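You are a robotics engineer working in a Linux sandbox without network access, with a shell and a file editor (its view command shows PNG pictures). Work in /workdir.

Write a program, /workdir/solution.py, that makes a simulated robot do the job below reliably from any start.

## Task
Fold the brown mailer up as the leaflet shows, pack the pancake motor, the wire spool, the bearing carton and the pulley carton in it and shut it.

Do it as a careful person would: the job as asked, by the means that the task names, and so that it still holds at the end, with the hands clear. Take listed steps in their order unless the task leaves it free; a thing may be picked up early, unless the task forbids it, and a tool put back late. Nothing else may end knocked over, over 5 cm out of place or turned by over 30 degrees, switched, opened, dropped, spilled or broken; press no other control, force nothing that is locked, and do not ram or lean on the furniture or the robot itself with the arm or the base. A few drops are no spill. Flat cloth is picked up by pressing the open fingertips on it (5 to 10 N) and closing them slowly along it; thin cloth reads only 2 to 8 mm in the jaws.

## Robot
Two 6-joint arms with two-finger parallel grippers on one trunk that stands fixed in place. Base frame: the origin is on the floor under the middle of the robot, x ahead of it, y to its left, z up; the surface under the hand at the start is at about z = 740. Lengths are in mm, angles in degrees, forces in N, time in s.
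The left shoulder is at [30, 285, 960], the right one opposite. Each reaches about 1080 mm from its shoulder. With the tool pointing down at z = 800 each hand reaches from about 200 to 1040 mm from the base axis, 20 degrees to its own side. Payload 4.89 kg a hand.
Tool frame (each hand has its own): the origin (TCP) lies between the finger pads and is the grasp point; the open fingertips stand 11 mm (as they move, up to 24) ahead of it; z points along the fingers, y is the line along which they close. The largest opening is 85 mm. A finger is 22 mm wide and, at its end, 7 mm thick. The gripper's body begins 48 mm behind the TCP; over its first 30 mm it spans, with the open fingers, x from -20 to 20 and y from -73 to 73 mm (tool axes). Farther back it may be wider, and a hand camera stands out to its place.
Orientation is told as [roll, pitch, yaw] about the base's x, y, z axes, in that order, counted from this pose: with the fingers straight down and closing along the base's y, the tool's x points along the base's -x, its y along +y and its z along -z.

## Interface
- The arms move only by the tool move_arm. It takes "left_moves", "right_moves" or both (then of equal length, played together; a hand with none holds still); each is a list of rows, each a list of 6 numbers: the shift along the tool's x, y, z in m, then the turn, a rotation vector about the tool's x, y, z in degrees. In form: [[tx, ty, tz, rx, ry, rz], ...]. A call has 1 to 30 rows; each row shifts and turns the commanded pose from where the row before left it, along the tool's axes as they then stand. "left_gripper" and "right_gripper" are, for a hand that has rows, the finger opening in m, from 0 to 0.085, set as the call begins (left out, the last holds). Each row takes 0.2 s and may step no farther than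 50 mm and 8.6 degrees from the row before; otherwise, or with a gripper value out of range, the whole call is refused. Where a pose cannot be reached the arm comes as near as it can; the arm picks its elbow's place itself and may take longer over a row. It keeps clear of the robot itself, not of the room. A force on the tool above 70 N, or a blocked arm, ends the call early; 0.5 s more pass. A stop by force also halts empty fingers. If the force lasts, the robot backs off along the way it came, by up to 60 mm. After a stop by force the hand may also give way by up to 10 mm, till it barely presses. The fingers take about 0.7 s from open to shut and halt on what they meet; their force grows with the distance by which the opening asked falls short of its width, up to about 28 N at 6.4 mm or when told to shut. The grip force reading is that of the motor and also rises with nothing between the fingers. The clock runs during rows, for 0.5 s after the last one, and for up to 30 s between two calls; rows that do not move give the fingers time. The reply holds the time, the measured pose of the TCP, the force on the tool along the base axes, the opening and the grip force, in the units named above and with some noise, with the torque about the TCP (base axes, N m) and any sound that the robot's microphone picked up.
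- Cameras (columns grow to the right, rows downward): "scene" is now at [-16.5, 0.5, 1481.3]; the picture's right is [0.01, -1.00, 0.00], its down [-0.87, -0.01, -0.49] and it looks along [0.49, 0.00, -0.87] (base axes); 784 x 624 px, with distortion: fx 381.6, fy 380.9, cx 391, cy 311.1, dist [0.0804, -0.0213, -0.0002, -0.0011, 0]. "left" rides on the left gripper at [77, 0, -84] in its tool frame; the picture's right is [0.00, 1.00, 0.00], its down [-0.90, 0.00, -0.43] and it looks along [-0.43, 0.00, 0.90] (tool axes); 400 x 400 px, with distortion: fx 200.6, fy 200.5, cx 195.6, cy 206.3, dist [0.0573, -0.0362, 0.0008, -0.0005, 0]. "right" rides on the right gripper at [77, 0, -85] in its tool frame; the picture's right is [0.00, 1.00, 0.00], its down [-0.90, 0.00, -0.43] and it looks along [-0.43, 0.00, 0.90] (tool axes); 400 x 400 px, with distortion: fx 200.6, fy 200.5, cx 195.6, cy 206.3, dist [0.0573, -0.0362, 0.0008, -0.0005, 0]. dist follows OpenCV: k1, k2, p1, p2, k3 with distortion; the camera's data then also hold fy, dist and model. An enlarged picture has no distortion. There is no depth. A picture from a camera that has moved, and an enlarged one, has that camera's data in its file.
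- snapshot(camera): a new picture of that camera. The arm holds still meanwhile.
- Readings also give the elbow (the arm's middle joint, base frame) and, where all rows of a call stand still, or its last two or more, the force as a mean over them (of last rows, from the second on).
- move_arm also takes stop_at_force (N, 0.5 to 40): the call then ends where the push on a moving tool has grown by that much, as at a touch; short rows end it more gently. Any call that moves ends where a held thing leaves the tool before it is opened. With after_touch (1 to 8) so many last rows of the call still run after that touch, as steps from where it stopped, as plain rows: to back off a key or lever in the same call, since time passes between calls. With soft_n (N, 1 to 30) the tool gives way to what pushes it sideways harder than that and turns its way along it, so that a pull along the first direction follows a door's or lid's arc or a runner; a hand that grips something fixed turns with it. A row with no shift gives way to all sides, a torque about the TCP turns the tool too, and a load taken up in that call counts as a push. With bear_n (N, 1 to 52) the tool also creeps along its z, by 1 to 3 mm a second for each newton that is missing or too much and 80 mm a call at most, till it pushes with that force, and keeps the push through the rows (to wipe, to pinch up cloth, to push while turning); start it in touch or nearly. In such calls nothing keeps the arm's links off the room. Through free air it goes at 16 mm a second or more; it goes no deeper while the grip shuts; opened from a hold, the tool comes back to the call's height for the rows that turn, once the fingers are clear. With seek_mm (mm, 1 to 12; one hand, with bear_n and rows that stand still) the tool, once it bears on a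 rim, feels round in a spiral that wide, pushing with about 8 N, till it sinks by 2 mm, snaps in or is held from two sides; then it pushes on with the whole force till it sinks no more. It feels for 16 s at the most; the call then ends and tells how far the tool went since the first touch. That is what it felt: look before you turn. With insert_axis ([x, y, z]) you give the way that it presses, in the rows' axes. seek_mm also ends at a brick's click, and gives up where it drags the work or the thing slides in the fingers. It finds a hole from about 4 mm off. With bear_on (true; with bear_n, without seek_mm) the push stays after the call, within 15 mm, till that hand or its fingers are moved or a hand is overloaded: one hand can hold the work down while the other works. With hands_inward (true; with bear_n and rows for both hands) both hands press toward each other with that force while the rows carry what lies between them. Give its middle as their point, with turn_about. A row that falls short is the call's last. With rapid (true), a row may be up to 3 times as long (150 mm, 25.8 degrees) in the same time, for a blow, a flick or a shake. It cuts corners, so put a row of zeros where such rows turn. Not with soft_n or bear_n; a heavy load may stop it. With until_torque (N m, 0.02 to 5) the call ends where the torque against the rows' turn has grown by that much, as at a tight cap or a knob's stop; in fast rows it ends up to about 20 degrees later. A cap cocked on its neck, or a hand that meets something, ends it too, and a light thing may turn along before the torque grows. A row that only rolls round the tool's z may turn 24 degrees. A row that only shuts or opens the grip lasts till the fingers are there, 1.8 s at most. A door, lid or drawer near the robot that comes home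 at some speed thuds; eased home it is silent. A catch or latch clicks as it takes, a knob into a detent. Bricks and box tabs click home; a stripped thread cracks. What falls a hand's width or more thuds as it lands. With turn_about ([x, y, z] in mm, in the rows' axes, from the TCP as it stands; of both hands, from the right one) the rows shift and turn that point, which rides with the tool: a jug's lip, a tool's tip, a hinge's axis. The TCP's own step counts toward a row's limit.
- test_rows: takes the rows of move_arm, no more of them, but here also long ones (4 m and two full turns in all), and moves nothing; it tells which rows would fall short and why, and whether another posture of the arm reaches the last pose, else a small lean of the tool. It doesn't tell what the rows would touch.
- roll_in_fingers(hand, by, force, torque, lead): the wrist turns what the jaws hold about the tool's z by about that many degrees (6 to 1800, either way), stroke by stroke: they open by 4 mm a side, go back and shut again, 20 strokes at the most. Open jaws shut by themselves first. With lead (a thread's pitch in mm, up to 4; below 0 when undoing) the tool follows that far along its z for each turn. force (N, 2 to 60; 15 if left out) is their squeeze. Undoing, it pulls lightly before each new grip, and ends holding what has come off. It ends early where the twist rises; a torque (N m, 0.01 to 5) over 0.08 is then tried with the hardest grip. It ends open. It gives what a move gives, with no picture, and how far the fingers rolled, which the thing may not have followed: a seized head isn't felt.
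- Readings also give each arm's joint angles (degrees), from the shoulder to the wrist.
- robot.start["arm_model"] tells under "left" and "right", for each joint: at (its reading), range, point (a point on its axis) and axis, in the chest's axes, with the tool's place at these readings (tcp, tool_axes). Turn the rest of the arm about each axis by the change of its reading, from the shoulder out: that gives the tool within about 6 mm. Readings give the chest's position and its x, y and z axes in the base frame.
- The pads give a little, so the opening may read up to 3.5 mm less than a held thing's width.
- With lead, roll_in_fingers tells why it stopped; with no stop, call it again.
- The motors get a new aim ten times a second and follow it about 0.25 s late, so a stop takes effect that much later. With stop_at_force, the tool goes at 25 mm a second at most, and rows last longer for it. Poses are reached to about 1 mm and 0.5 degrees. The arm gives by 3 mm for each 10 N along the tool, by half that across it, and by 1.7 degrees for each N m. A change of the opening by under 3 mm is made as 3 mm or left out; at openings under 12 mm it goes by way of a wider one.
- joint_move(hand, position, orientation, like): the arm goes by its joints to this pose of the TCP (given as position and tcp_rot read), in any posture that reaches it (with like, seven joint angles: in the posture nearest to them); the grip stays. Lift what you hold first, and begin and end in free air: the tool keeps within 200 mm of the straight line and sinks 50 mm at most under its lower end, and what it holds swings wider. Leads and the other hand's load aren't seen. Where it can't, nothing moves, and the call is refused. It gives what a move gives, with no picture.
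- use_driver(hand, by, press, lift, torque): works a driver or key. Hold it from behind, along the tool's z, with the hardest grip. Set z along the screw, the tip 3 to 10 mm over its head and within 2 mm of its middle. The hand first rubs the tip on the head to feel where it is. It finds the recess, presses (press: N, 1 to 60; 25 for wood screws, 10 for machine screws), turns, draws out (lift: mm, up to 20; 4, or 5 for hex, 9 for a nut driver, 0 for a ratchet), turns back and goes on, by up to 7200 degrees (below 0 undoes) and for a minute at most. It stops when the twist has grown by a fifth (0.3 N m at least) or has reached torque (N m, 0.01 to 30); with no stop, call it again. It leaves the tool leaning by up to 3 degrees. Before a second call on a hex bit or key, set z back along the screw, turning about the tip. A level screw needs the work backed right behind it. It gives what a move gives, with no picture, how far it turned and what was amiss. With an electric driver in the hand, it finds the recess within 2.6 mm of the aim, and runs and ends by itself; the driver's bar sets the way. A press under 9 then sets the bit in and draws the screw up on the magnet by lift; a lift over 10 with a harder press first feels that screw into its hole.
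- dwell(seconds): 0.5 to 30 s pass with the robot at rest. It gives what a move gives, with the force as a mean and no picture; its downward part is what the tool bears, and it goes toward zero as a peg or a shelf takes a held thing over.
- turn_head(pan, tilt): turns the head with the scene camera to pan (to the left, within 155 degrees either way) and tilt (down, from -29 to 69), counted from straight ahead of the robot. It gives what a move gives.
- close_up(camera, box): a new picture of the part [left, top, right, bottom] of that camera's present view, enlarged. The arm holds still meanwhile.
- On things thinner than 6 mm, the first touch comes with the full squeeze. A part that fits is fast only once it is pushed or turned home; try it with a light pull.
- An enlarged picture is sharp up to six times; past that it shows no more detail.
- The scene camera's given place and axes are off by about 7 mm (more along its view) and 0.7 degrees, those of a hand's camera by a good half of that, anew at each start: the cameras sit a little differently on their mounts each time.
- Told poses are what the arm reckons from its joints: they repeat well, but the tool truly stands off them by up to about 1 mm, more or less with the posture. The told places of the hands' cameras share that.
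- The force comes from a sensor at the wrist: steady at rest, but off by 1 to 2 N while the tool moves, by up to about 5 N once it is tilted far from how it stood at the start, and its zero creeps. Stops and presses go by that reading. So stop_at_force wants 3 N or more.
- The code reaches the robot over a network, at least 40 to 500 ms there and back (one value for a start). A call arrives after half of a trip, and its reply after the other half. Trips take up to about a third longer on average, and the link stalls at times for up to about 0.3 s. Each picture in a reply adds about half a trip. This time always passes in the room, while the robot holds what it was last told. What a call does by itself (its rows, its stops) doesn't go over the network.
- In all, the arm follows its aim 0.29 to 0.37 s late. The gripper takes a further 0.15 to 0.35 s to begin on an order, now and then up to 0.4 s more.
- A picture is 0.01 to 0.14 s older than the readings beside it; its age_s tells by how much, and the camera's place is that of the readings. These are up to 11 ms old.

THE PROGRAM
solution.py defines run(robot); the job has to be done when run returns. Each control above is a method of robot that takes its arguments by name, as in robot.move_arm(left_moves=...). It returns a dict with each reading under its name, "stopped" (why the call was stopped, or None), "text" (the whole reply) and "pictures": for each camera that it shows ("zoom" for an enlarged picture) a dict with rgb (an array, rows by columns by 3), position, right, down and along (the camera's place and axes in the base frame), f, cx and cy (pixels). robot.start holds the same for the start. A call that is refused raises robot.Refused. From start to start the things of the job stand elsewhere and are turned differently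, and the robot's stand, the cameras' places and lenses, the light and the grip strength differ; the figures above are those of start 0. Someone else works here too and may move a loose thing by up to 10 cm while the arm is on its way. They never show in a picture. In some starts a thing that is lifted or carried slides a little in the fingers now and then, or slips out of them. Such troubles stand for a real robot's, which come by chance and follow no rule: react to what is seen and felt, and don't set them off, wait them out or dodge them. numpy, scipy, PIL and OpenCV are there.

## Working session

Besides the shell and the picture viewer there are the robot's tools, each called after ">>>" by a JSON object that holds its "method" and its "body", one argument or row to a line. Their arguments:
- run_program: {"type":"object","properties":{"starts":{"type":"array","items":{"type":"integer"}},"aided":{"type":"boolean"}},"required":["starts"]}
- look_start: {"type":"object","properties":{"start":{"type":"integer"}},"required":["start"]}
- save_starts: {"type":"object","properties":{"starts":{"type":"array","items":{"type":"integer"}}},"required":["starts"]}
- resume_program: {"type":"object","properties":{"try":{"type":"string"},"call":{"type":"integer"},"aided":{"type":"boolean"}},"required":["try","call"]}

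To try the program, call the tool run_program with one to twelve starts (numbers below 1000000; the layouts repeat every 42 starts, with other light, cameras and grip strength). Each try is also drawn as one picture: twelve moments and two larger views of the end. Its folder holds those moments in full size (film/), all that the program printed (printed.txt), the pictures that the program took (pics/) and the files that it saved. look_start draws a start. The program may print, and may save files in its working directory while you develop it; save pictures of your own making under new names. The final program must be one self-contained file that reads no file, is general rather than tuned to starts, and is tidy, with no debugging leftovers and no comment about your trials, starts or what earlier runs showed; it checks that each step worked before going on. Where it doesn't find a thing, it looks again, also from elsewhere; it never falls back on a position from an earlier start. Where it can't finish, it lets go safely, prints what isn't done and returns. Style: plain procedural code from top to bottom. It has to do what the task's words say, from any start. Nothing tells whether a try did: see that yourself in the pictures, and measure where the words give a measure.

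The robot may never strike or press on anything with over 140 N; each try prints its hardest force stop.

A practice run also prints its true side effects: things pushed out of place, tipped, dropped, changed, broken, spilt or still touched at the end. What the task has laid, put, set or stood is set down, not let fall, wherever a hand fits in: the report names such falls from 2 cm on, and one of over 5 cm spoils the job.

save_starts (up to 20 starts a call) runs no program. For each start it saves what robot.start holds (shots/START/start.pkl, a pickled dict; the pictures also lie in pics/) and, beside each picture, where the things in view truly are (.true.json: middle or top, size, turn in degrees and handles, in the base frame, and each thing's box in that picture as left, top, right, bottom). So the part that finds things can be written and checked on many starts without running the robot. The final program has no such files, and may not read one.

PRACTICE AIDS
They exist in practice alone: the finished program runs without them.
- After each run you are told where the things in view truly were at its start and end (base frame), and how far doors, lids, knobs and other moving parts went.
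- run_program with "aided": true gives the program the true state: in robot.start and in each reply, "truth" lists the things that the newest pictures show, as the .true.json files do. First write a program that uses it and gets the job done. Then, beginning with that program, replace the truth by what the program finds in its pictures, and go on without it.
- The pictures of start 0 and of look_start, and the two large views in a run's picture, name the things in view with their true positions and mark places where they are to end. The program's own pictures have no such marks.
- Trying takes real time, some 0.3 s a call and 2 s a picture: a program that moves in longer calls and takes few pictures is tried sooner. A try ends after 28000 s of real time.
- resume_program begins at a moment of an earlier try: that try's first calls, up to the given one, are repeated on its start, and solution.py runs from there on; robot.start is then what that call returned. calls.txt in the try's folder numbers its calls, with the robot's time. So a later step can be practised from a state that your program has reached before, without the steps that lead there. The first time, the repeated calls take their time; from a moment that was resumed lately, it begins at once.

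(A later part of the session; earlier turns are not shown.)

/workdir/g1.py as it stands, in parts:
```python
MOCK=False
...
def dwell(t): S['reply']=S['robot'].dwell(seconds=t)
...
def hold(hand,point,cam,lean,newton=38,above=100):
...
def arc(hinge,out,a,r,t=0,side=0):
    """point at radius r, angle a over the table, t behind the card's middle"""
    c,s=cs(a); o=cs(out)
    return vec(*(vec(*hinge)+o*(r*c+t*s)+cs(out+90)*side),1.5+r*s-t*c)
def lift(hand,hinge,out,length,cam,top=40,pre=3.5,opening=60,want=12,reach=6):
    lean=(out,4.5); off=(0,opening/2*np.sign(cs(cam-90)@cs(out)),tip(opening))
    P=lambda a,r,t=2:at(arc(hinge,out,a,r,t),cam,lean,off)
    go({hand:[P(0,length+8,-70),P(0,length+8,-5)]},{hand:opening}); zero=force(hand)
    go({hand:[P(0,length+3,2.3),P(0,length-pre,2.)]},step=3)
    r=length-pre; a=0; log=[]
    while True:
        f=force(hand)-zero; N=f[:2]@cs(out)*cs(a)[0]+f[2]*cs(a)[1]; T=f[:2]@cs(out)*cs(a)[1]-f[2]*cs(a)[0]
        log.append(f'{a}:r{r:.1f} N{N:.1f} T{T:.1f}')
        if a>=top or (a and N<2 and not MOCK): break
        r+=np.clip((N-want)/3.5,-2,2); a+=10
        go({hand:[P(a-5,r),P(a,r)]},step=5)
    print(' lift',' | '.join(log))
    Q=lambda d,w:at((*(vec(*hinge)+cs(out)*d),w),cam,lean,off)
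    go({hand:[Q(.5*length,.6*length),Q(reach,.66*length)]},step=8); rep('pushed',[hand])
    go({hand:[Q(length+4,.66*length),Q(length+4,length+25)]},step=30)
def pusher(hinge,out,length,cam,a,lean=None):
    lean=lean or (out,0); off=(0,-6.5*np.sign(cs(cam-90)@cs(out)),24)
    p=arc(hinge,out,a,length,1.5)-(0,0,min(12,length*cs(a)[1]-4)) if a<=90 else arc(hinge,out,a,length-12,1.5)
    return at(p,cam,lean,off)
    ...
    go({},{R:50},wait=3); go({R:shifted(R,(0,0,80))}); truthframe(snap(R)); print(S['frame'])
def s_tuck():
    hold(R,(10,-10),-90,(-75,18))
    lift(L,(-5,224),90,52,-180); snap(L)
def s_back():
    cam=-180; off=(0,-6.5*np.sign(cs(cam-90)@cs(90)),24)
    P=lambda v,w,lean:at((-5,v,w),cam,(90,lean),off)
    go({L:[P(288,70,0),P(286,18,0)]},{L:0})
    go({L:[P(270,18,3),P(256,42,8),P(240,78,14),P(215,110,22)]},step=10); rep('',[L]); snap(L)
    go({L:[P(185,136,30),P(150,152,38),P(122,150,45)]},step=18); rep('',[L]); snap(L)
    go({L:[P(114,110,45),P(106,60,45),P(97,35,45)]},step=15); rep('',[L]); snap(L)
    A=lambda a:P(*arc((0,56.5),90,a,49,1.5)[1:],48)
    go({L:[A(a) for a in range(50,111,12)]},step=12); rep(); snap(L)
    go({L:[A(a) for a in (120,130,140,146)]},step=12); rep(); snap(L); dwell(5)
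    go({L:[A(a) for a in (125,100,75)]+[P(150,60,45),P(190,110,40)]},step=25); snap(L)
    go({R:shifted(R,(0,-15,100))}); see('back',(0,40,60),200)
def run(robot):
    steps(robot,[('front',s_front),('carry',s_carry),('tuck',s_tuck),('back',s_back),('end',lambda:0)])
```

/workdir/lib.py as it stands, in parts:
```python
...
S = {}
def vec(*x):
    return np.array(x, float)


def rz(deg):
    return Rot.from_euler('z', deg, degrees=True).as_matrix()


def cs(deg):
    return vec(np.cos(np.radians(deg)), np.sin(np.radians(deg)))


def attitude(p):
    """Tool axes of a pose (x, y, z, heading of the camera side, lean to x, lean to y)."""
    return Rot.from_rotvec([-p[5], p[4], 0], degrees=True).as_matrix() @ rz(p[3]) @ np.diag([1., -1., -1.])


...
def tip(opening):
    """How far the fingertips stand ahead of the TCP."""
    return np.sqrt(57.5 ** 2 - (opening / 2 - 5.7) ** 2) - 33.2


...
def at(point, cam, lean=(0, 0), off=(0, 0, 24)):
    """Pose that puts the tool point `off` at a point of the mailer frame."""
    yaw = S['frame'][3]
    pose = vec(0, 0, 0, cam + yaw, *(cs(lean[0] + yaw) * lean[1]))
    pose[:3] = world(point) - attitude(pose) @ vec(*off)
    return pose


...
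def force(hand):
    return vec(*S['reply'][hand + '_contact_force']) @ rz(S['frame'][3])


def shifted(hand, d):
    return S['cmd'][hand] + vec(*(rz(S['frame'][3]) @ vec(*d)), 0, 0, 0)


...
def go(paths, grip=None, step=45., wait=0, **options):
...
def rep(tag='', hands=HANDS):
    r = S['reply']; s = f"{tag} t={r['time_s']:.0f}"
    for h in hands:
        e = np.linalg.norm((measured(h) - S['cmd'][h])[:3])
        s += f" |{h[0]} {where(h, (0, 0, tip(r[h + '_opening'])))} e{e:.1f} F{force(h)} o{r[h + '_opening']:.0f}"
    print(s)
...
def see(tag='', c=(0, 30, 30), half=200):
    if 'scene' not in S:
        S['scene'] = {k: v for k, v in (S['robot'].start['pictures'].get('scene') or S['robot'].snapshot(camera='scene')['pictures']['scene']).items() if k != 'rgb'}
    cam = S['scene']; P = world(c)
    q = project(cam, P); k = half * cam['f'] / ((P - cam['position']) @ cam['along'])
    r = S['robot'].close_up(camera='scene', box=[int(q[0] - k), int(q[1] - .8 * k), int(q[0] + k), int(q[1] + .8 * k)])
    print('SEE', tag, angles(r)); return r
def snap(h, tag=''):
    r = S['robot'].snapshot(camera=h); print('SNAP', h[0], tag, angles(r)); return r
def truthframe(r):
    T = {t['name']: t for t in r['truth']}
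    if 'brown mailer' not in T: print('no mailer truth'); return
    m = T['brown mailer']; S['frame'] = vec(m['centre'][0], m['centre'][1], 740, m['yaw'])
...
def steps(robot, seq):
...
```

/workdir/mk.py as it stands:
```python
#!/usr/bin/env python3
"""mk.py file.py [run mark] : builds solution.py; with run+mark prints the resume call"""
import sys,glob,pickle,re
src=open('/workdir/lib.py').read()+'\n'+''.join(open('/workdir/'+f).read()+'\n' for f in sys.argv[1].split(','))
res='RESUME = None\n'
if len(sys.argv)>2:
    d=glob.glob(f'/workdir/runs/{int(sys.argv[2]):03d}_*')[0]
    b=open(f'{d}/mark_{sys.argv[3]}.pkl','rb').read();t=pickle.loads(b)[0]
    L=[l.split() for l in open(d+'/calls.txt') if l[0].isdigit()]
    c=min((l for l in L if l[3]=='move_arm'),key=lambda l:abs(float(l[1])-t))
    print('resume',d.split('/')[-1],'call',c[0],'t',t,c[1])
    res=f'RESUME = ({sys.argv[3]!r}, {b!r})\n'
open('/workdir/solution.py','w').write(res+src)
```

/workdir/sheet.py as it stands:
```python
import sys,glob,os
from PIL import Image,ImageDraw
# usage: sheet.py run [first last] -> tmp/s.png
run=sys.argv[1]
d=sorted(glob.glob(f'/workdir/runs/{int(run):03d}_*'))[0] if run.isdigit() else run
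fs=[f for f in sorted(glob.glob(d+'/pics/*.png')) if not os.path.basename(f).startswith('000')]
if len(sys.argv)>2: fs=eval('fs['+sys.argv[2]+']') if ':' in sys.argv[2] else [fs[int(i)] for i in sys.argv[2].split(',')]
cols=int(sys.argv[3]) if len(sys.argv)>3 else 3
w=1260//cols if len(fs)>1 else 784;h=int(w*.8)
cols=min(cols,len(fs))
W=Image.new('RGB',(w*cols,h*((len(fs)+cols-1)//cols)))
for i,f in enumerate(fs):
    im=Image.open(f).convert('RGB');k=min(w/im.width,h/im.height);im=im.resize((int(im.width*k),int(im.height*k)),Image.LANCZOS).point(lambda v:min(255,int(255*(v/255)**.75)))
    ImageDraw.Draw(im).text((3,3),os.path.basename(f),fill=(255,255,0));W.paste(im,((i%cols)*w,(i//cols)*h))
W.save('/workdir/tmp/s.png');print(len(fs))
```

>>> {"method": "resume_program", "body": {
  "try": "013_start0",
  "call": 30,
  "aided": true
}}

```text
start 0: the program ran to its end; ended at 105 s after 33 calls; force stops 0; side effects: none; picture: runs/014_start0/film.png
truly, at the start (base frame, mm): brown mailer middle [360.0, 152.0, 741.0], turned -83.0 degrees; pancake motor middle [409.0, -132.0, 764.0], turned -97.0 degrees; brown mailer inside top [364.0, 153.0, 743.0], turned -83.0 degrees; wire spool middle [400.0, -207.0, 758.0], turned -97.0 degrees; bearing carton middle [326.0, -122.0, 758.0], turned -97.0 degrees; pulley carton middle [317.0, -197.0, 759.0], turned -97.0 degrees; mailer leaflet middle [758.0, 172.0, 873.0], turned -88.0 degrees; brown mailer tuck flap middle [607.0, 184.0, 741.0], turned to -0.0 degrees (shut 90.0, open 0.0); brown mailer lid middle [528.0, 174.0, 741.0], turned to -0.0 degrees (shut 90.0, open 0.0); brown mailer right lid wing middle [542.0, 71.0, 741.0], turned to 0.0 degrees (shut 90.0, open 0.0); brown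 mailer left lid wing middle [516.0, 276.0, 741.0], turned to 0.0 degrees (shut 90.0, open 0.0); brown mailer back wall middle [445.0, 163.0, 741.0], turned to -0.0 degrees (shut 90.0, open 0.0); brown mailer right back ear middle [458.0, 49.0, 741.0], turned to 0.0 degrees (shut 90.0, open 0.0); brown mailer left back ear middle [429.0, 277.0, 741.0], turned to 0.0 degrees (shut 90.0, open 0.0); brown mailer right outer wall middle [375.0, 31.0, 741.0], turned to -0.0 degrees (shut 90.0, open 0.0); brown mailer left outer wall middle [344.0, 274.0, 741.0], turned to -0.0 degrees (shut 90.0, open 0.0)
truly, at the end (base frame, mm): brown mailer middle [305.0, 207.0, 741.0], turned -90.0 degrees; pancake motor middle [409.0, -132.0, 764.0], turned -97.0 degrees; brown mailer inside top [309.0, 207.0, 743.0], turned -90.0 degrees; wire spool middle [400.0, -207.0, 758.0], turned -97.0 degrees; bearing carton middle [326.0, -122.0, 758.0], turned -97.0 degrees; pulley carton middle [317.0, -197.0, 759.0], turned -97.0 degrees; brown mailer tuck flap middle [520.0, 207.0, 818.0], turned to 61.9 degrees (shut 90.0, open 0.0); brown mailer front wall middle [245.0, 206.0, 770.0], turned to 82.6 degrees (shut 90.0, open 0.0); brown mailer lid middle [469.0, 207.0, 769.0], turned to 21.1 degrees (shut 90.0, open 0.0); brown mailer right front ear middle [245.0, 91.0, 769.0], turned to -0.5 degrees (shut 90.0, open 0.0); brown mailer left lid wing middle [470.0, 310.0, 769.0], turned to 0.2 degrees (shut 90.0, open 0.0); brown mailer right lid wing middle [471.0, 104.0, 769.0], turned to 0.1 degrees (shut 90.0, open 0.0); brown mailer left front ear middle [244.0, 321.0, 769.0], turned to -0.5 degrees (shut 90.0, open 0.0); brown mailer back wall middle [391.0, 207.0, 744.0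], turned to 4.1 degrees (shut 90.0, open 0.0); brown mailer right outer wall middle [306.0, 84.0, 742.0], turned to 0.0 degrees (shut 90.0, open 0.0); brown mailer left outer wall middle [305.0, 329.0, 742.0], turned to 0.2 degrees (shut 90.0, open 0.0)
truly, parts that move: brown mailer tuck flap turns from 90 (shut) to 0 (open) degrees: -0 at the start, -0 to 153.4 on the way, 61.9 at the end; brown mailer lid turns from 90 (shut) to 0 (open) degrees: -0 at the start, -0 to 47.9 on the way, 21.1 at the end; brown mailer right lid wing turns from 90 (shut) to 0 (open) degrees: 0 at the start, 0 to 0.1 on the way, 0.1 at the end; brown mailer left lid wing turns from 90 (shut) to 0 (open) degrees: 0 at the start, 0 to 0.2 on the way, 0.2 at the end; brown mailer back wall turns from 90 (shut) to 0 (open) degrees: -0 at the start, -0 to 19.7 on the way, 4.1 at the end; brown mailer right back ear turns from 90 (shut) to 0 (open) degrees: 0 at the start, 0 to 0 on the way, 0 at the end; brown mailer left back ear turns from 90 (shut) to 0 (open) degrees: 0 at the start, 0 to 0.3 on the way, 0.3 at the end; brown mailer right outer wall turns from 90 (shut) to 0 (open) degrees: -0 at the start, -0 to -0 on the way, 0 at the end
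== tuck
hold t=63 |r [ 9.4 -8.7  5.8] e15.1 F[11.6 -5.6 36.3] o0
 lift 0:r48.5 N7.2 T0.5 | 10:r47.1 N9.4 T2.2 | 20:r46.4 N12.8 T4.4 | 30:r46.6 N14.9 T6.9 | 40:r47.4 N15.5 T9.6
pushed t=76 |l [ -4.8 200.6  37.4] e0.6 F[-0.3  3.   1.4] o61
SNAP l  M[-1.  0.  1.] -90/0 FW=83 TF=39
== back
 t=84 |l [ -4.4 220.4 108.6] e1.5 F[-0.2  1.3 -1.9] o0
SNAP l  M[-1.  0.  1.] -90/0 BW=15 FW=83 L=14 TF=58
 t=86 |l [ -4.4 126.5 147. ] e1.8 F[-1.6  1.6  0.9] o0
SNAP l  M[-1.  0.  1.] -90/0 BW=20 FW=83 L=48 TF=72
 t=89 |l [ -4.2 101.5  31.6] e1.5 F[1.8 1.2 1. ] o0
SNAP l  M[-1.  0.  1.] -90/0 FW=83 L=18 TF=153
 t=91 |l [-4.8 45.  43.7] e0.8 F[ 0.1 -0.  -0.6] o0 |r [ 8.2 -8.5  6. ] e15.4 F[ 8.4 -5.  35.6] o0
SNAP l  M[-2.  0.  1.] -90/0 BW=5 FW=83 L=22 TF=80
 t=93 |l [-3.8 20.  26.3] e1.9 F[-0.  -0.5 -1. ] o0 |r [ 8.1 -8.4  6. ] e15.4 F[ 8.2 -5.  35.3] o0
SNAP l  M[-2.  0.  1.] -90/0 BW=5 FW=83 L=22
SNAP l  M[-2.  1.  1.] -90/0 BW=4 FW=83 L=21 TF=62
SEE back M[-2.  0.  1.] -90/0 BW=4 FW=83 L=21 TF=62
== end
```

```bash
cd /workdir && python3 - <<'EOF'
s=open('g1.py').read()
s=s.replace("""    go({L:[P(270,18,3),P(256,42,8),P(240,78,14),P(215,110,22)]},step=10); rep('',[L]); snap(L)
    go({L:[P(185,136,30),P(150,152,38),P(122,150,45)]},step=18); rep('',[L]); snap(L)
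    go({L:[P(114,110,45),P(106,60,45),P(97,35,45)]},step=15); rep('',[L]); snap(L)""","""    go({L:[P(270,18,3),P(256,40,10),P(240,58,18),P(222,67,26),P(200,86,33)]},step=10); rep('',[L]); snap(L)
    go({L:[P(178,102,40),P(155,112,45),P(130,112,48)]},step=14); rep('',[L]); snap(L)
    go({L:[P(118,75,48),P(98,36,48)]},step=15); rep('',[L]); snap(L)""")
open('g1.py','w').write(s)
EOF
./mk.py g1.py 14 back && python3 mock.py | grep MOCK
```

```text
resume 014_start0 call 45 t 78.7 78.7
   MOCK call 10 t 19 {'arms': (10, 'body', 'finger', 4)}
   MOCK call 45 t 91 {'arms': (11, 'upper', 'body', 2)}
   MOCK call 46 t 92 {'arms': (11, 'upper', 'body', 0)}
```

>>> {"method": "resume_program", "body": {
  "try": "014_start0",
  "call": 45,
  "aided": true
}}

```text
start 0: the program ran to its end; ended at 105 s after 19 calls; force stops 0; side effects: none; picture: runs/015_start0/film.png
truly, at the start (base frame, mm): brown mailer middle [360.0, 152.0, 741.0], turned -83.0 degrees; pancake motor middle [409.0, -132.0, 764.0], turned -97.0 degrees; brown mailer inside top [364.0, 153.0, 743.0], turned -83.0 degrees; wire spool middle [400.0, -207.0, 758.0], turned -97.0 degrees; bearing carton middle [326.0, -122.0, 758.0], turned -97.0 degrees; pulley carton middle [317.0, -197.0, 759.0], turned -97.0 degrees; mailer leaflet middle [758.0, 172.0, 873.0], turned -88.0 degrees; brown mailer tuck flap middle [607.0, 184.0, 741.0], turned to -0.0 degrees (shut 90.0, open 0.0); brown mailer lid middle [528.0, 174.0, 741.0], turned to -0.0 degrees (shut 90.0, open 0.0); brown mailer right lid wing middle [542.0, 71.0, 741.0], turned to 0.0 degrees (shut 90.0, open 0.0); brown mailer left lid wing middle [516.0, 276.0, 741.0], turned to 0.0 degrees (shut 90.0, open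 0.0); brown mailer back wall middle [445.0, 163.0, 741.0], turned to -0.0 degrees (shut 90.0, open 0.0); brown mailer right back ear middle [458.0, 49.0, 741.0], turned to 0.0 degrees (shut 90.0, open 0.0); brown mailer left back ear middle [429.0, 277.0, 741.0], turned to 0.0 degrees (shut 90.0, open 0.0); brown mailer right outer wall middle [375.0, 31.0, 741.0], turned to -0.0 degrees (shut 90.0, open 0.0); brown mailer left outer wall middle [344.0, 274.0, 741.0], turned to -0.0 degrees (shut 90.0, open 0.0)
truly, at the end (base frame, mm): brown mailer middle [305.0, 207.0, 742.0], turned -90.0 degrees; pancake motor middle [409.0, -132.0, 764.0], turned -97.0 degrees; brown mailer inside top [309.0, 207.0, 743.0], turned -90.0 degrees; wire spool middle [400.0, -207.0, 758.0], turned -97.0 degrees; bearing carton middle [326.0, -122.0, 758.0], turned -97.0 degrees; pulley carton middle [317.0, -197.0, 759.0], turned -97.0 degrees; brown mailer tuck flap middle [527.0, 207.0, 804.0], turned to 60.9 degrees (shut 90.0, open 0.0); brown mailer front wall middle [245.0, 206.0, 770.0], turned to 82.6 degrees (shut 90.0, open 0.0); brown mailer lid middle [471.0, 207.0, 760.0], turned to 20.1 degrees (shut 90.0, open 0.0); brown mailer right front ear middle [245.0, 92.0, 769.0], turned to -0.5 degrees (shut 90.0, open 0.0); brown mailer left lid wing middle [472.0, 310.0, 761.0], turned to 0.2 degrees (shut 90.0, open 0.0); brown mailer right lid wing middle [473.0, 104.0, 761.0], turned to 0.1 degrees (shut 90.0, open 0.0); brown mailer left front ear middle [245.0, 321.0, 769.0], turned to -0.5 degrees (shut 90.0, open 0.0); brown mailer right outer wall middle [306.0, 84.0, 742.0], turned to 0.0 degrees (shut 90.0, open 0.0); brown mailer back wall middle [391.0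, 207.0, 742.0], turned to -0.0 degrees (shut 90.0, open 0.0); brown mailer left outer wall middle [305.0, 329.0, 742.0], turned to 0.2 degrees (shut 90.0, open 0.0)
truly, parts that move: brown mailer tuck flap turns from 90 (shut) to 0 (open) degrees: -0 at the start, -0 to 147.9 on the way, 60.9 at the end; brown mailer lid turns from 90 (shut) to 0 (open) degrees: -0 at the start, -0 to 64.3 on the way, 20.1 at the end; brown mailer right lid wing turns from 90 (shut) to 0 (open) degrees: 0 at the start, 0 to 0.1 on the way, 0.1 at the end; brown mailer left lid wing turns from 90 (shut) to 0 (open) degrees: 0 at the start, 0 to 0.2 on the way, 0.2 at the end; brown mailer back wall turns from 90 (shut) to 0 (open) degrees: -0 at the start, -0 to 9.9 on the way, -0 at the end; brown mailer right back ear turns from 90 (shut) to 0 (open) degrees: 0 at the start, 0 to 0.1 on the way, 0.1 at the end; brown mailer left back ear turns from 90 (shut) to 0 (open) degrees: 0 at the start, 0 to 0.3 on the way, 0.3 at the end; brown mailer right outer wall turns from 90 (shut) to 0 (open) degrees: -0 at the start, -0 to -0 on the way, 0 at the end
== back
 t=85 |l [ -4.5 206.1  83.9] e1.7 F[-0.9  3.3  0. ] o0
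SNAP l  M[-1.  0.  1.] -90/0 BW=10 FW=83 L=13 TF=90
 t=87 |l [ -4.3 134.6 109.8] e2.8 F[-1.2  2.7  3.9] o0
SNAP l  M[-1.  0.  1.] -90/0 FW=83 L=64 TF=103
 t=90 |l [ -4.3 101.9  32.2] e1.4 F[-0.  -0.1  1.3] o0
SNAP l  M[-1.  0.  1.] -90/0 FW=83 L=11 TF=148
 t=92 |l [-4.1 45.  43.6] e1.1 F[-0.  -0.6 -0.7] o0 |r [ 8.1 -8.4  6. ] e15.4 F[ 8.4 -5.1 35.6] o0
SNAP l  M[-2.  0.  1.] -90/0 FW=83 L=20
 t=94 |l [-4.  20.4 25.9] e1.4 F[ 0.3 -0.5 -0.5] o0 |r [ 8.  -8.4  6. ] e15.4 F[ 8.2 -5.2 36.2] o0
SNAP l  M[-2.  0.  1.] -90/0 FW=83 L=20
SNAP l  M[-2.  1.  1.] -90/0 FW=83 L=20 TF=61
SEE back M[-2.  0.  2.] -90/0 FW=83 L=20 TF=61
== end
```

```bash
cd /workdir && python3 - <<'EOF'
s=open('g1.py').read()
s=s.replace("""    go({hand:[Q(length+4,.66*length),Q(length+4,length+25)]},step=30)""","""    if not stay: go({hand:[Q(length+4,.66*length),Q(length+4,length+25)]},step=30)""").replace("want=12,reach=6)","want=12,reach=6,stay=False)")
a=s.index("def s_tuck"); b=s.index("def run")
s=s[:a]+'''def s_tuck():
    hold(R,(10,-10),-90,(-75,18))
    lift(L,(-5,224),90,52,-180,reach=20,stay=True)
    go({L:at((-5,224,21.5),-180)},{L:0},step=6,wait=2); rep('pinch',[L]); snap(L)
def s_pull():
    zero=force(L)
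    for a in range(20,91,23):
        T=lambda a:at(arc((-5,56.5),90,a,167.5-4.5*min(1,a/25))+(0,0,20),-180)
        go({L:[T(a-12),T(a)]},step=15); print(a,force(L)-zero)
    snap(L); dwell(3)
    go({L:[T(70),T(50)]},step=25); go({},{L:60},wait=2); go({L:shifted(L,(0,0,45))}); snap(L)
def s_back():
    cam=-180; off=(0,-6.5*np.sign(cs(cam-90)@cs(90)),24)
    P=lambda v,w,lean:at((-5,v,w),cam,(90,lean),off)
    go({L:[P(215,195,10),P(205,130,30),P(150,55,48),P(112,28,48)]},{L:0}); rep('',[L]); snap(L)
    A=lambda a:P(*arc((0,56.5),90,a,49,1.5)[1:],48)
    go({L:[A(a) for a in range(38,111,12)]},step=12); rep(); snap(L)
    go({L:[A(a) for a in (120,130,140,146)]},step=12); rep(); snap(L); dwell(5)
    go({L:[A(a) for a in (125,100,75)]+[P(150,60,45),P(190,110,40)]},step=25); snap(L)
    go({R:shifted(R,(0,-5,100))}); see('back',(0,40,60),200)
def run(robot):
    steps(robot,[('front',s_front),('carry',s_carry),('tuck',s_tuck),('pull',s_pull),('back',s_back),('end',lambda:0)])
'''
open('g1.py','w').write(s)
EOF
./mk.py g1.py 13 tuck && python3 mock.py | grep MOCK
```

```text
resume 013_start0 call 30 t 54.7 54.7
   MOCK call 10 t 19 {'arms': (10, 'body', 'finger', 4)}
   MOCK call 50 t 101 {'arms': (14, 'upper', 'body', 2)}
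   MOCK call 51 t 102 {'arms': (14, 'upper', 'body', 0)}
```

>>> {"method": "resume_program", "body": {
  "try": "013_start0",
  "call": 30,
  "aided": true
}}

```text
start 0: the program ran to its end; ended at 116 s after 39 calls; force stops 0; side effects: none; picture: runs/016_start0/film.png
truly, at the start (base frame, mm): brown mailer middle [360.0, 152.0, 741.0], turned -83.0 degrees; pancake motor middle [409.0, -132.0, 764.0], turned -97.0 degrees; brown mailer inside top [364.0, 153.0, 743.0], turned -83.0 degrees; wire spool middle [400.0, -207.0, 758.0], turned -97.0 degrees; bearing carton middle [326.0, -122.0, 758.0], turned -97.0 degrees; pulley carton middle [317.0, -197.0, 759.0], turned -97.0 degrees; mailer leaflet middle [758.0, 172.0, 873.0], turned -88.0 degrees; brown mailer tuck flap middle [607.0, 184.0, 741.0], turned to -0.0 degrees (shut 90.0, open 0.0); brown mailer lid middle [528.0, 174.0, 741.0], turned to -0.0 degrees (shut 90.0, open 0.0); brown mailer right lid wing middle [542.0, 71.0, 741.0], turned to 0.0 degrees (shut 90.0, open 0.0); brown mailer left lid wing middle [516.0, 276.0, 741.0], turned to 0.0 degrees (shut 90.0, open 0.0); brown mailer back wall middle [445.0, 163.0, 741.0], turned to -0.0 degrees (shut 90.0, open 0.0); brown mailer right back ear middle [458.0, 49.0, 741.0], turned to 0.0 degrees (shut 90.0, open 0.0); brown mailer left back ear middle [429.0, 277.0, 741.0], turned to 0.0 degrees (shut 90.0, open 0.0); brown mailer right outer wall middle [375.0, 31.0, 741.0], turned to -0.0 degrees (shut 90.0, open 0.0); brown mailer left outer wall middle [344.0, 274.0, 741.0], turned to -0.0 degrees (shut 90.0, open 0.0)
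truly, at the end (base frame, mm): brown mailer middle [306.0, 207.0, 741.0], turned -90.0 degrees; pancake motor middle [409.0, -132.0, 764.0], turned -97.0 degrees; brown mailer inside top [310.0, 207.0, 743.0], turned -90.0 degrees; wire spool middle [400.0, -207.0, 758.0], turned -97.0 degrees; bearing carton middle [326.0, -122.0, 758.0], turned -97.0 degrees; pulley carton middle [317.0, -197.0, 759.0], turned -97.0 degrees; brown mailer tuck flap middle [455.0, 207.0, 907.0], turned to 9.5 degrees (shut 90.0, open 0.0); brown mailer front wall middle [245.0, 206.0, 770.0], turned to 82.6 degrees (shut 90.0, open 0.0); brown mailer lid middle [409.0, 207.0, 841.0], turned to -23.5 degrees (shut 90.0, open 0.0); brown mailer back wall middle [369.0, 207.0, 770.0], turned to 76.1 degrees (shut 90.0, open 0.0); brown mailer right front ear middle [246.0, 91.0, 769.0], turned to -0.5 degrees (shut 90.0, open 0.0); brown mailer left lid wing middle [409.0, 310.0, 842.0], turned to 0.2 degrees (shut 90.0, open 0.0); brown mailer right lid wing middle [410.0, 104.0, 842.0], turned to 0.1 degrees (shut 90.0, open 0.0); brown mailer left front ear middle [245.0, 321.0, 769.0], turned to -0.5 degrees (shut 90.0, open 0.0); brown mailer right back ear middle [369.0, 92.0, 768.0], turned to -0.5 degrees (shut 90.0, open 0.0); brown mailer right outer wall middle [306.0, 84.0, 742.0], turned to 0.0 degrees (shut 90.0, open 0.0)
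truly, parts that move: brown mailer tuck flap turns from 90 (shut) to 0 (open) degrees: -0 at the start, -10.1 to 90 on the way, 9.5 at the end; brown mailer lid turns from 90 (shut) to 0 (open) degrees: -0 at the start, -49 to 34.9 on the way, -23.5 at the end; brown mailer right lid wing turns from 90 (shut) to 0 (open) degrees: 0 at the start, 0 to 0.1 on the way, 0.1 at the end; brown mailer left lid wing turns from 90 (shut) to 0 (open) degrees: 0 at the start, 0 to 0.2 on the way, 0.2 at the end; brown mailer back wall turns from 90 (shut) to 0 (open) degrees: -0 at the start, -0 to 140.7 on the way, 76.1 at the end; brown mailer right back ear turns from 90 (shut) to 0 (open) degrees: 0 at the start, -12.1 to 0 on the way, -0.5 at the end; brown mailer left back ear turns from 90 (shut) to 0 (open) degrees: 0 at the start, -12.1 to 0.3 on the way, -12.1 at the end; brown mailer right outer wall turns from 90 (shut) to 0 (open) degrees: -0 at the start, -0 to -0 on the way, 0 at the end
== tuck
hold t=63 |r [ 9.1 -9.   5.7] e15.3 F[11.8 -7.4 36.6] o0
 lift 0:r48.5 N8.4 T0.3 | 10:r47.5 N9.4 T2.3 | 20:r46.7 N13.2 T4.4 | 30:r47.1 N13.8 T6.6 | 40:r47.6 N15.5 T9.4
pushed t=75 |l [ -4.4 219.5  44.3] e8.3 F[-1.6 11.8 11.6] o64
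pinch t=77 |l [ -4.6 224.4  24.8] e3.4 F[-0.2  1.   5.6] o3
SNAP l  M[-1.  0.  1.] -90/0 FW=83 TF=90
== pull
20 [-2.5  6.2 -4.4]
43 [ 1.1  1.  -6.3]
66 [-1.3  1.3 -5.4]
89 [ 2.5  0.6 -3.4]
SNAP l  M[-1.  0.  1.] -90/0 BW=66 FW=83 L=35 TF=-10
SNAP l  M[-2.  1.  1.] -90/0 BW=32 FW=83 L=17 TF=16
== back
 t=100 |l [ -4.1 115.9  24.9] e1.9 F[ 0.1  0.3 -0.8] o0
SNAP l  M[-2.  1.  1.] -90/0 BW=44 FW=83 L=22 TF=16
 t=102 |l [-4.3 47.3 44.4] e2.2 F[ 2.1  6.4 -1.6] o0 |r [ 7.5 -8.3  6. ] e15.5 F[ 7.3 -5.2 35.7] o0
SNAP l  M[-2.  1.  1.] -90/0 BW=106 FW=83 L=6
 t=104 |l [-4.4 24.9 31.2] e7.1 F[-1.9 10.  14.9] o0 |r [ 7.5 -8.4  6. ] e15.5 F[ 7.2 -5.4 35.5] o0
SNAP l  M[-2.  1.  1.] -90/0 BW=139 FW=83 L=-47 LBE=-8 RBE=-8 TF=10
SNAP l  M[-2.  1.  1.] -90/0 BW=77 FW=83 L=-24 TF=10
SEE back M[-2.  1.  1.] -90/0 BW=76 FW=83 L=-24 TF=10
== end
```

```bash
cd /workdir
python3 - <<'EOF'
s=open('g1.py').read()
a=s.index("def lift"); b=s.index("def pusher")
s=s[:a]+'''def lift(hand,hinge,out,length,cam,top=40,pre=3.5,opening=60,want=12):
    lean=(out,4.5); off=(0,opening/2*np.sign(cs(cam-90)@cs(out)),tip(opening))
    P=lambda a,r,t=2,down=0:at(arc(hinge,out,a,r,t)-(0,0,down),cam,lean,off)
    go({hand:[P(0,length+8,-70),P(0,length+8,-5)]},{hand:opening}); zero=force(hand)
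    go({hand:[P(0,length+3,2.3),P(0,length-pre,2.)]},step=3)
    r=length-pre; a=0; log=[]
    while True:
        f=force(hand)-zero; N=f[:2]@cs(out)*cs(a)[0]+f[2]*cs(a)[1]; T=f[:2]@cs(out)*cs(a)[1]-f[2]*cs(a)[0]
        log.append(f'{a}:r{r:.1f} N{N:.1f} T{T:.1f}')
        if a>=top or (a and N<2 and not MOCK): break
        r+=np.clip((N-want)/3.5,-2,2); a+=10
        go({hand:[P(a-5,r),P(a,r)]},step=5)
    print(' lift',' | '.join(log))
    go({hand:[P(a,length+6),P(a/2,length+10),P(0,length+8,0)]},step=20)
    go({hand:[P(12,length-3,1.5,9)]+[P(a,length-3,1.5,9) for a in(24,36,48,60)]+[P(70,length-3,1.5,15)]},step=9); rep('bite',[hand])
    go({hand:at((*hinge,21.5),cam)},{hand:0},step=6,wait=2); rep('pinch',[hand])
'''+s[b:]
a=s.index("def run")
s=s[:a]+'''TIPS=np.array([(x,y,z) for x in(-11,11) for y,z in((-6.5,0),(6.5,0),(13,-6),(-13,-6))])
def ear(hand,su,sv,top=154):
    def P(e,up=0):
        d=vec(su*cs(e)[0],-sv*cs(e)[1],0); n=vec(-su*cs(e)[1],-sv*cs(e)[0],0)
        k=np.clip(e/150,0,1)
        ln=vec(su*(45 if sv>0 else 30),sv*np.interp(e,(0,150),(4,-16))); lean=(np.degrees(np.arctan2(ln[1],ln[0])),np.hypot(*ln))
        Rm=rz(-S['frame'][3])@attitude(at((0,0,0),-90,lean))
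        h=(TIPS@Rm.T@n).max(); w=np.interp(e,(0,60),(12,18))
        return at(vec(su*90,sv*59,w)+38*d-(1.5+h)*n,-90,lean,(0,0,24+up))
    go({hand:[P(-12,110),P(-12)]},{hand:0})
    go({hand:[P(e) for e in range(0,61,15)]},step=12); rep(60,[hand])
    go({hand:[P(e) for e in np.linspace(75,top,7)]},step=12); rep(top,[hand]); snap(hand); dwell(5)
    go({hand:[P(e) for e in (130,105,80,65)]+[P(65,110)]},step=25); snap(hand,'rel')
def s_earsL():
    hold(R,(35,-10),-90,(-20,12))
    go({L:at((-200,150,150),-120,(150,40))})
    ear(L,-1,1); ear(L,-1,-1)
    go({R:shifted(R,(0,0,110)),L:shifted(L,(0,0,40))})
def s_earsR():
    go({R:at((200,0,130),-90,(0,30)),L:at((-60,0,130),-180,(180,10))})
    hold(L,(-45,0),-180,(180,14))
    ear(R,1,1); ear(R,1,-1); see('ears',(0,20,40),170)
def side(hand,su):
    out=90-90*su; cam=-90
    lift(hand,(su*155,0),out,58.5,cam); snap(hand); zero=force(hand)
    T=lambda a:at(arc((su*93.3,0),out,a,58)+(su*3.5*cs(a)[0],0,20+3.5*cs(a)[1]),cam)
    go({hand:[T(a) for a in (15,30,45,60,75,88)]},step=12); rep('up',[hand]); snap(hand); dwell(3)
    go({hand:T(60)}); go({},{hand:36},wait=1); go({hand:shifted(hand,(0,0,55))}); snap(hand)
def roll(hand,su):
    out=90-90*su; cam=-90; o=36
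    off=(0,-(o/2+6.5)*np.sign(cs(cam-90)@cs(out)),tip(o))
    P=lambda u,w,lean:at((su*u,0,w),cam,(out,lean),off)
    go({hand:[P(175,135,20),P(170,75,20)]})
    go({hand:[P(140,82,20),P(115,93,20),P(92,97,20),P(73,90,20)]},step=15); rep('',[hand]); snap(hand)
    go({hand:[P(61,76,20),P(56,62,20)]},step=10); rep('',[hand]); snap(hand)
    go({hand:[P(56,48,10),P(57,32,0)]},step=8); rep('',[hand]); snap(hand)
    go({hand:at((su*90,0,22),cam)},{hand:9},step=5,wait=3); rep('',[hand]); snap(hand)
    go({},{hand:36},wait=2); go({hand:shifted(hand,(0,0,80))}); snap(hand); see('side',(0,20,40),170)
def run(robot):
    steps(robot,[('front',s_front),('carry',s_carry),('tuck',s_tuck),('pull',s_pull),('back',s_back),('end',s_earsL),('earsR',s_earsR),('sideR',lambda:side(R,1)),('rollR',lambda:roll(R,1)),('fin',lambda:0)])
'''
s=s.replace("""    lift(L,(-5,224),90,52,-180,reach=20,stay=True)
    go({L:at((-5,224,21.5),-180)},{L:0},step=6,wait=2); rep('pinch',[L]); snap(L)""","""    lift(L,(-5,224),90,52,-180); snap(L)""")
open('g1.py','w').write(s)
EOF
./mk.py g1.py 16 end && python3 mock.py | grep -v lift
```

```text
resume 016_start0 call 69 t 115.5 115.5
== front
   MOCK call 11 t 22 {'arms': (16, 'finger', 'finger', 10)}
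   MOCK call 12 t 24 {'arms': (19, 'finger', 'finger', 2)}
== carry
no mailer truth
no mailer truth
[305. 205. 740. -90.]
== tuck
== pull
20 [0. 0. 0.]
43 [0. 0. 0.]
66 [0. 0. 0.]
89 [0. 0. 0.]
== back
   MOCK call 52 t 108 {'arms': (14, 'upper', 'body', 2)}
   MOCK call 53 t 109 {'arms': (14, 'upper', 'body', 0)}
== end
   MOCK call 59 t 121 {'left j2': 170, 'left self': -55}
   MOCK call 60 t 129 {'left j2': 161, 'left self': 5}
   MOCK call 61 t 131 {'left self': -51, 'left trunk': -65, 'left j2': 171}
   MOCK call 62 t 133 {'left j2': 164, 'left trunk': 5, 'left self': -9}
   MOCK call 63 t 135 {'left j2': 161, 'left self': 15}
   MOCK call 64 t 143 {'left j2': 160, 'left self': 13}
== earsR
   MOCK call 68 t 150 {'left j2': 161, 'left self': 5}
   MOCK call 69 t 152 {'left j2': 161, 'left self': 0}
   MOCK call 70 t 154 {'left self': 0}
   MOCK call 71 t 156 {'left self': 0}
   MOCK call 72 t 158 {'left self': 0}
   MOCK call 73 t 166 {'left self': 0}
   MOCK call 74 t 168 {'left self': 0}
   MOCK call 75 t 170 {'left self': 0}
   MOCK call 76 t 172 {'left self': 0}
   MOCK call 77 t 180 {'left self': 0}
   MOCK call 78 t 181 {'left j2': 161, 'left self': 0}
== sideR
   MOCK call 79 t 183 {'left self': 0}
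   MOCK call 80 t 185 {'left self': 0}
   MOCK call 81 t 186 {'left self': 0}
   MOCK call 82 t 187 {'left self': 0}
   MOCK call 83 t 189 {'left self': 0}
   MOCK call 84 t 190 {'left self': 0}
   MOCK call 85 t 192 {'left self': 0}
   MOCK call 86 t 195 {'left self': 0}
   MOCK call 87 t 196 {'left self': 0}
   MOCK call 88 t 200 {'left self': 0}
   MOCK call 89 t 204 {'left self': 0}
   MOCK call 90 t 205 {'left self': 0}
   MOCK call 91 t 206 {'left self': 0}
   MOCK call 92 t 207 {'left j2': 161, 'left self': 0}
== rollR
   MOCK call 93 t 209 {'left self': 0}
   MOCK call 94 t 211 {'left self': 0}
   MOCK call 95 t 213 {'left self': 0}
   MOCK call 96 t 215 {'left self': 0}
   MOCK call 97 t 217 {'left self': 0}
   MOCK call 98 t 218 {'left self': 0}
   MOCK call 99 t 219 {'left self': 0}
   MOCK call 100 t 220 {'left j2': 161, 'left self': 0}
== fin
total time 220 calls 100
```

```bash
cd /workdir && python3 - <<'EOF'
s=open('g1.py').read()
s=s.replace("""def s_earsL():
    hold(R,(35,-10),-90,(-20,12))
""","""def carry(hand,u,cam,goal):
    go({hand:at((u,-59,110),cam)},{hand:40})
    go({hand:at((u,-56.5,28),cam)})
    go({},{hand:0},wait=3); rep('pinch',[hand])
    go({hand:shifted(hand,(0,0,2))})
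    S['frame']=goal.copy()
    go({hand:[at((u,-56.5,30),cam),at((u,-56.5,28),cam)]},step=15)
    go({},{hand:40},wait=2); go({hand:shifted(hand,(0,0,80))})
def s_earsL():
    go({R:at((35,-30,110),0)})
    carry(R,35,0,vec(415,205,740,-90)); truthframe(snap(R)); print(S['frame'])
    hold(R,(40,0),0,(0,10))
""").replace("go({L:at((-200,150,150),-120,(150,40))})","go({L:at((-220,90,150),-120,(170,40))})")
s=s.replace("def s_earsL():\n","def s_earsL():\n    go({L:at((-120,170,220),-150,(120,25))})\n")
open('g1.py','w').write(s)
EOF
./mk.py g1.py 16 end && python3 mock.py | grep -v lift | sed -n '/== end/,$p'
```

```text
resume 016_start0 call 69 t 115.5 115.5
== end
no mailer truth
[415. 205. 740. -90.]
   MOCK call 70 t 145 {'left j2': 161, 'left self': 2}
   MOCK call 71 t 147 {'left self': 13}
== earsR
== sideR
== rollR
== fin
total time 234 calls 109
```

```bash
cd /workdir && sed -i 's/vec(415,205,740,-90)/vec(435,205,740,-90)/' g1.py && ./mk.py g1.py 16 end && python3 mock.py | grep -v lift | sed -n '/== end/,$p'
```

```text
resume 016_start0 call 69 t 115.5 115.5
== end
no mailer truth
[435. 205. 740. -90.]
== earsR
== sideR
== rollR
== fin
total time 235 calls 109
```

>>> {"method": "resume_program", "body": {
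  "try": "016_start0",
  "call": 69,
  "aided": true
}}

```text
start 0: the program ran to its end; ended at 261 s after 84 calls; force stops 0; side effects: mailer is still touched; picture: runs/017_start0/film.png
truly, at the start (base frame, mm): brown mailer middle [360.0, 152.0, 741.0], turned -83.0 degrees; pancake motor middle [409.0, -132.0, 764.0], turned -97.0 degrees; brown mailer inside top [364.0, 153.0, 743.0], turned -83.0 degrees; wire spool middle [400.0, -207.0, 758.0], turned -97.0 degrees; bearing carton middle [326.0, -122.0, 758.0], turned -97.0 degrees; pulley carton middle [317.0, -197.0, 759.0], turned -97.0 degrees; mailer leaflet middle [758.0, 172.0, 873.0], turned -88.0 degrees; brown mailer tuck flap middle [607.0, 184.0, 741.0], turned to -0.0 degrees (shut 90.0, open 0.0); brown mailer lid middle [528.0, 174.0, 741.0], turned to -0.0 degrees (shut 90.0, open 0.0); brown mailer right lid wing middle [542.0, 71.0, 741.0], turned to 0.0 degrees (shut 90.0, open 0.0); brown mailer left lid wing middle [516.0, 276.0, 741.0], turned to 0.0 degrees (shut 90.0, open 0.0); brown mailer back wall middle [445.0, 163.0, 741.0], turned to -0.0 degrees (shut 90.0, open 0.0); brown mailer right back ear middle [458.0, 49.0, 741.0], turned to 0.0 degrees (shut 90.0, open 0.0); brown mailer left back ear middle [429.0, 277.0, 741.0], turned to 0.0 degrees (shut 90.0, open 0.0); brown mailer right outer wall middle [375.0, 31.0, 741.0], turned to -0.0 degrees (shut 90.0, open 0.0); brown mailer left outer wall middle [344.0, 274.0, 741.0], turned to -0.0 degrees (shut 90.0, open 0.0)
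truly, at the end (base frame, mm): brown mailer middle [437.0, 208.0, 741.0], turned -90.0 degrees; pancake motor middle [409.0, -132.0, 764.0], turned -97.0 degrees; brown mailer inside top [441.0, 208.0, 743.0], turned -90.0 degrees; wire spool middle [400.0, -207.0, 758.0], turned -97.0 degrees; bearing carton middle [326.0, -122.0, 758.0], turned -97.0 degrees; pulley carton middle [317.0, -197.0, 759.0], turned -97.0 degrees; brown mailer right inner wall middle [438.0, 90.0, 816.0], turned to 63.5 degrees (shut 90.0, open 0.0); brown mailer left front ear middle [398.0, 298.0, 774.0], turned to 88.9 degrees (shut 90.0, open 0.0); brown mailer left back ear middle [480.0, 300.0, 776.0], turned to 85.9 degrees (shut 90.0, open 0.0); brown mailer front wall middle [374.0, 208.0, 769.0], turned to 76.8 degrees (shut 90.0, open 0.0); brown mailer left outer wall middle [436.0, 331.0, 742.0], turned to 0.2 degrees (shut 90.0, open 0.0); brown mailer back wall middle [504.0, 209.0, 769.0], turned to 68.7 degrees (shut 90.0, open 0.0); brown mailer right wall top middle [438.0, 76.0, 790.0], turned to 8.0 degrees (shut 90.0, open 0.0); brown mailer right front ear middle [399.0, 117.0, 774.0], turned to 89.2 degrees (shut 90.0, open 0.0); brown mailer right back ear middle [482.0, 116.0, 776.0], turned to 83.2 degrees (shut 90.0, open 0.0); brown mailer right outer wall middle [438.0, 96.0, 764.0], turned to 50.8 degrees (shut 90.0, open 0.0)
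truly, parts that move: brown mailer tuck flap turns from 90 (shut) to 0 (open) degrees: -0 at the start, -10.1 to 90 on the way, 9.5 at the end; brown mailer lid turns from 90 (shut) to 0 (open) degrees: -0 at the start, -49 to 34.9 on the way, -23.5 at the end; brown mailer right lid wing turns from 90 (shut) to 0 (open) degrees: 0 at the start, 0 to 0.1 on the way, 0.1 at the end; brown mailer left lid wing turns from 90 (shut) to 0 (open) degrees: 0 at the start, 0 to 0.2 on the way, 0.1 at the end; brown mailer back wall turns from 90 (shut) to 0 (open) degrees: -0 at the start, -0 to 140.7 on the way, 68.7 at the end; brown mailer right back ear turns from 90 (shut) to 0 (open) degrees: 0 at the start, -12.1 to 141.8 on the way, 83.2 at the end; brown mailer left back ear turns from 90 (shut) to 0 (open) degrees: 0 at the start, -12.1 to 147.4 on the way, 85.9 at the end; brown mailer right outer wall turns from 90 (shut) to 0 (open) degrees: -0 at the start, -0 to 93.4 on the way, 50.8 at the end
154 t=149 |l [-60.1  31.6  19.1] e1.4 F[-1.9  0.7  1.1] o0
SNAP l  M[-1.  0.  1.] -90/0 BW=70 FW=83 LBE=147
SNAP l rel M[-1.  1.  1.] -90/0 BW=70 FW=83 L=-24 LBE=86
60 t=162 |l [-121.2  -34.1   18. ] e0.9 F[-0.9 -1.3  1. ] o0
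154 t=164 |l [-61.1 -31.1  18.4] e0.5 F[-1.9  0.8  0.5] o0
SNAP l  M[-1.  1.  1.] -90/0 BW=70 FW=78 LBE=86 LFE=152
SNAP l rel M[-2.  1.  1.] -90/0 BW=70 FW=78 L=-24 LFE=89
== earsR
hold t=184 |l [-44.6  -0.1   4.8] e12.8 F[-2.1 -6.8 37.4] o0
60 t=188 |r [118.9  31.8  18. ] e0.5 F[ 3.6  2.3 -2.5] o0
154 t=191 |r [60.5 32.  17.3] e1.0 F[ 4.8  1.  -0.4] o0
SNAP r  M[-3.  1.  1.] -89/0 BW=68 FW=78 LBE=86 LFE=89 RBE=142
SNAP r rel M[-3.  2.  1.] -89/0 BW=68 FW=78 LBE=86 LFE=89
60 t=204 |r [121.2 -33.5  17. ] e1.0 F[ 2.9 -0.3 -1.8] o0
154 t=206 |r [ 60.9 -30.1  17.6] e1.0 F[ 1.3  2.2 -0.9] o0
SNAP r  M[-3.  2.  1.] -89/0 BW=68 FW=77 LBE=86 LFE=89 RBE=83 RFE=152
SNAP r rel M[-2.  2.  1.] -89/0 BW=68 FW=77 LBE=86 LFE=89 RFE=89
SEE ears M[-2.  2.  1.] -89/0 BW=68 FW=77 LBE=86 LFE=89 RFE=89
== sideR
 lift 0:r55.0 N4.7 T-5.0 | 10:r53.0 N9.5 T1.8 | 20:r52.3 N11.1 T2.3 | 30:r52.0 N13.4 T2.9 | 40:r52.4 N11.5 T3.7
bite t=230 |r [145.1   0.2  40. ] e0.9 F[2.1 1.2 0.9] o61
pinch t=232 |r [155.7   0.8  20.2] e1.5 F[5.3 1.1 1.7] o3
SNAP r  M[-3.  2.  1.] -89/0 BW=68 FW=77 LBE=86 LFE=89 RBE=83 RFE=89 RIW=78 RWT=12
up t=235 |r [94.6  0.2 83.7] e1.3 F[1.9 1.1 4. ] o3
SNAP r  M[-3.  2.  1.] -89/0 BW=68 FW=77 LBE=86 LFE=89 RBE=88 RFE=89 RIW=6 ROW=88 RWT=-3
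SNAP r  M[-2.  2.  1.] -90/0 BW=68 FW=77 LBE=86 LFE=89 RBE=83 RFE=89 RIW=29
== rollR
 t=249 |r [95.   0.4 81.2] e1.1 F[ 1.1  1.6 -0.7] o36
SNAP r  M[-2.  2.  1.] -90/0 BW=68 FW=77 LBE=86 LFE=89 RBE=88 RFE=89 RIW=44 ROW=87 RWT=5
 t=251 |r [78.2  0.7 53.5] e1.0 F[1.7 0.7 1.9] o36
SNAP r  M[-2.  2.  1.] -90/0 BW=68 FW=77 LBE=86 LFE=89 RBE=98 RFE=104 RIW=89 ROW=93 RWT=13
 t=253 |r [76.8  1.2 41.2] e10.0 F[-5.2  1.2 18.7] o38
SNAP r  M[-2.  2.  1.] -90/0 BW=68 FW=77 LBE=86 LFE=89 RBE=90 RFE=90 RIW=113 ROW=90 RWT=17
 t=255 |r [78.   1.5 39.7] e20.4 F[-22.2  -2.4  33.4] o32
SNAP r  M[-2.  2.  1.] -90/0 BW=68 FW=77 LBE=86 LFE=89 RBE=89 RFE=89 RIW=112 ROW=90 RWT=21
   !! 257.8 ["right hand out of reach, approached as far as the arm can: row 1 (row 1: the arm can't take that pose from this posture; short by 0.0 mm and 3.0 degrees)"]
SNAP r  M[-2.  2.  1.] -90/0 BW=69 FW=77 LBE=86 LFE=89 RBE=83 RFE=89 RIW=64 ROW=51 RWT=8
SEE side M[-2.  2.  1.] -90/0 BW=69 FW=77 LBE=86 LFE=89 RBE=83 RFE=89 RIW=64 ROW=51 RWT=8
== fin
```

```bash
cd /workdir && head -12 runs/017_start0/printed.txt; python3 sheet.py 17 -12: 4
```

```text
== end
pinch t=127 |r [ 34.8 -55.8  27.6] e0.8 F[-0.3 -1.3  0.1] o3
SNAP r  M[-1.  0.  1.] -90/0 BW=74 FW=83 L=-24 TF=10
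[435. 206. 740. -90.]
hold t=140 |r [39.4  0.3  4.1] e16.2 F[10.2 -8.  37.7] o0
60 t=147 |l [-119.    31.9   18.6] e0.8 F[-1.4  1.8  1.4] o0
154 t=149 |l [-60.1  31.6  19.1] e1.4 F[-1.9  0.7  1.1] o0
SNAP l  M[-1.  0.  1.] -90/0 BW=70 FW=83 LBE=147
SNAP l rel M[-1.  1.  1.] -90/0 BW=70 FW=83 L=-24 LBE=86
60 t=162 |l [-121.2  -34.1   18. ] e0.9 F[-0.9 -1.3  1. ] o0
154 t=164 |l [-61.1 -31.1  18.4] e0.5 F[-1.9  0.8  0.5] o0
SNAP l  M[-1.  1.  1.] -90/0 BW=70 FW=78 LBE=86 LFE=152
12
```

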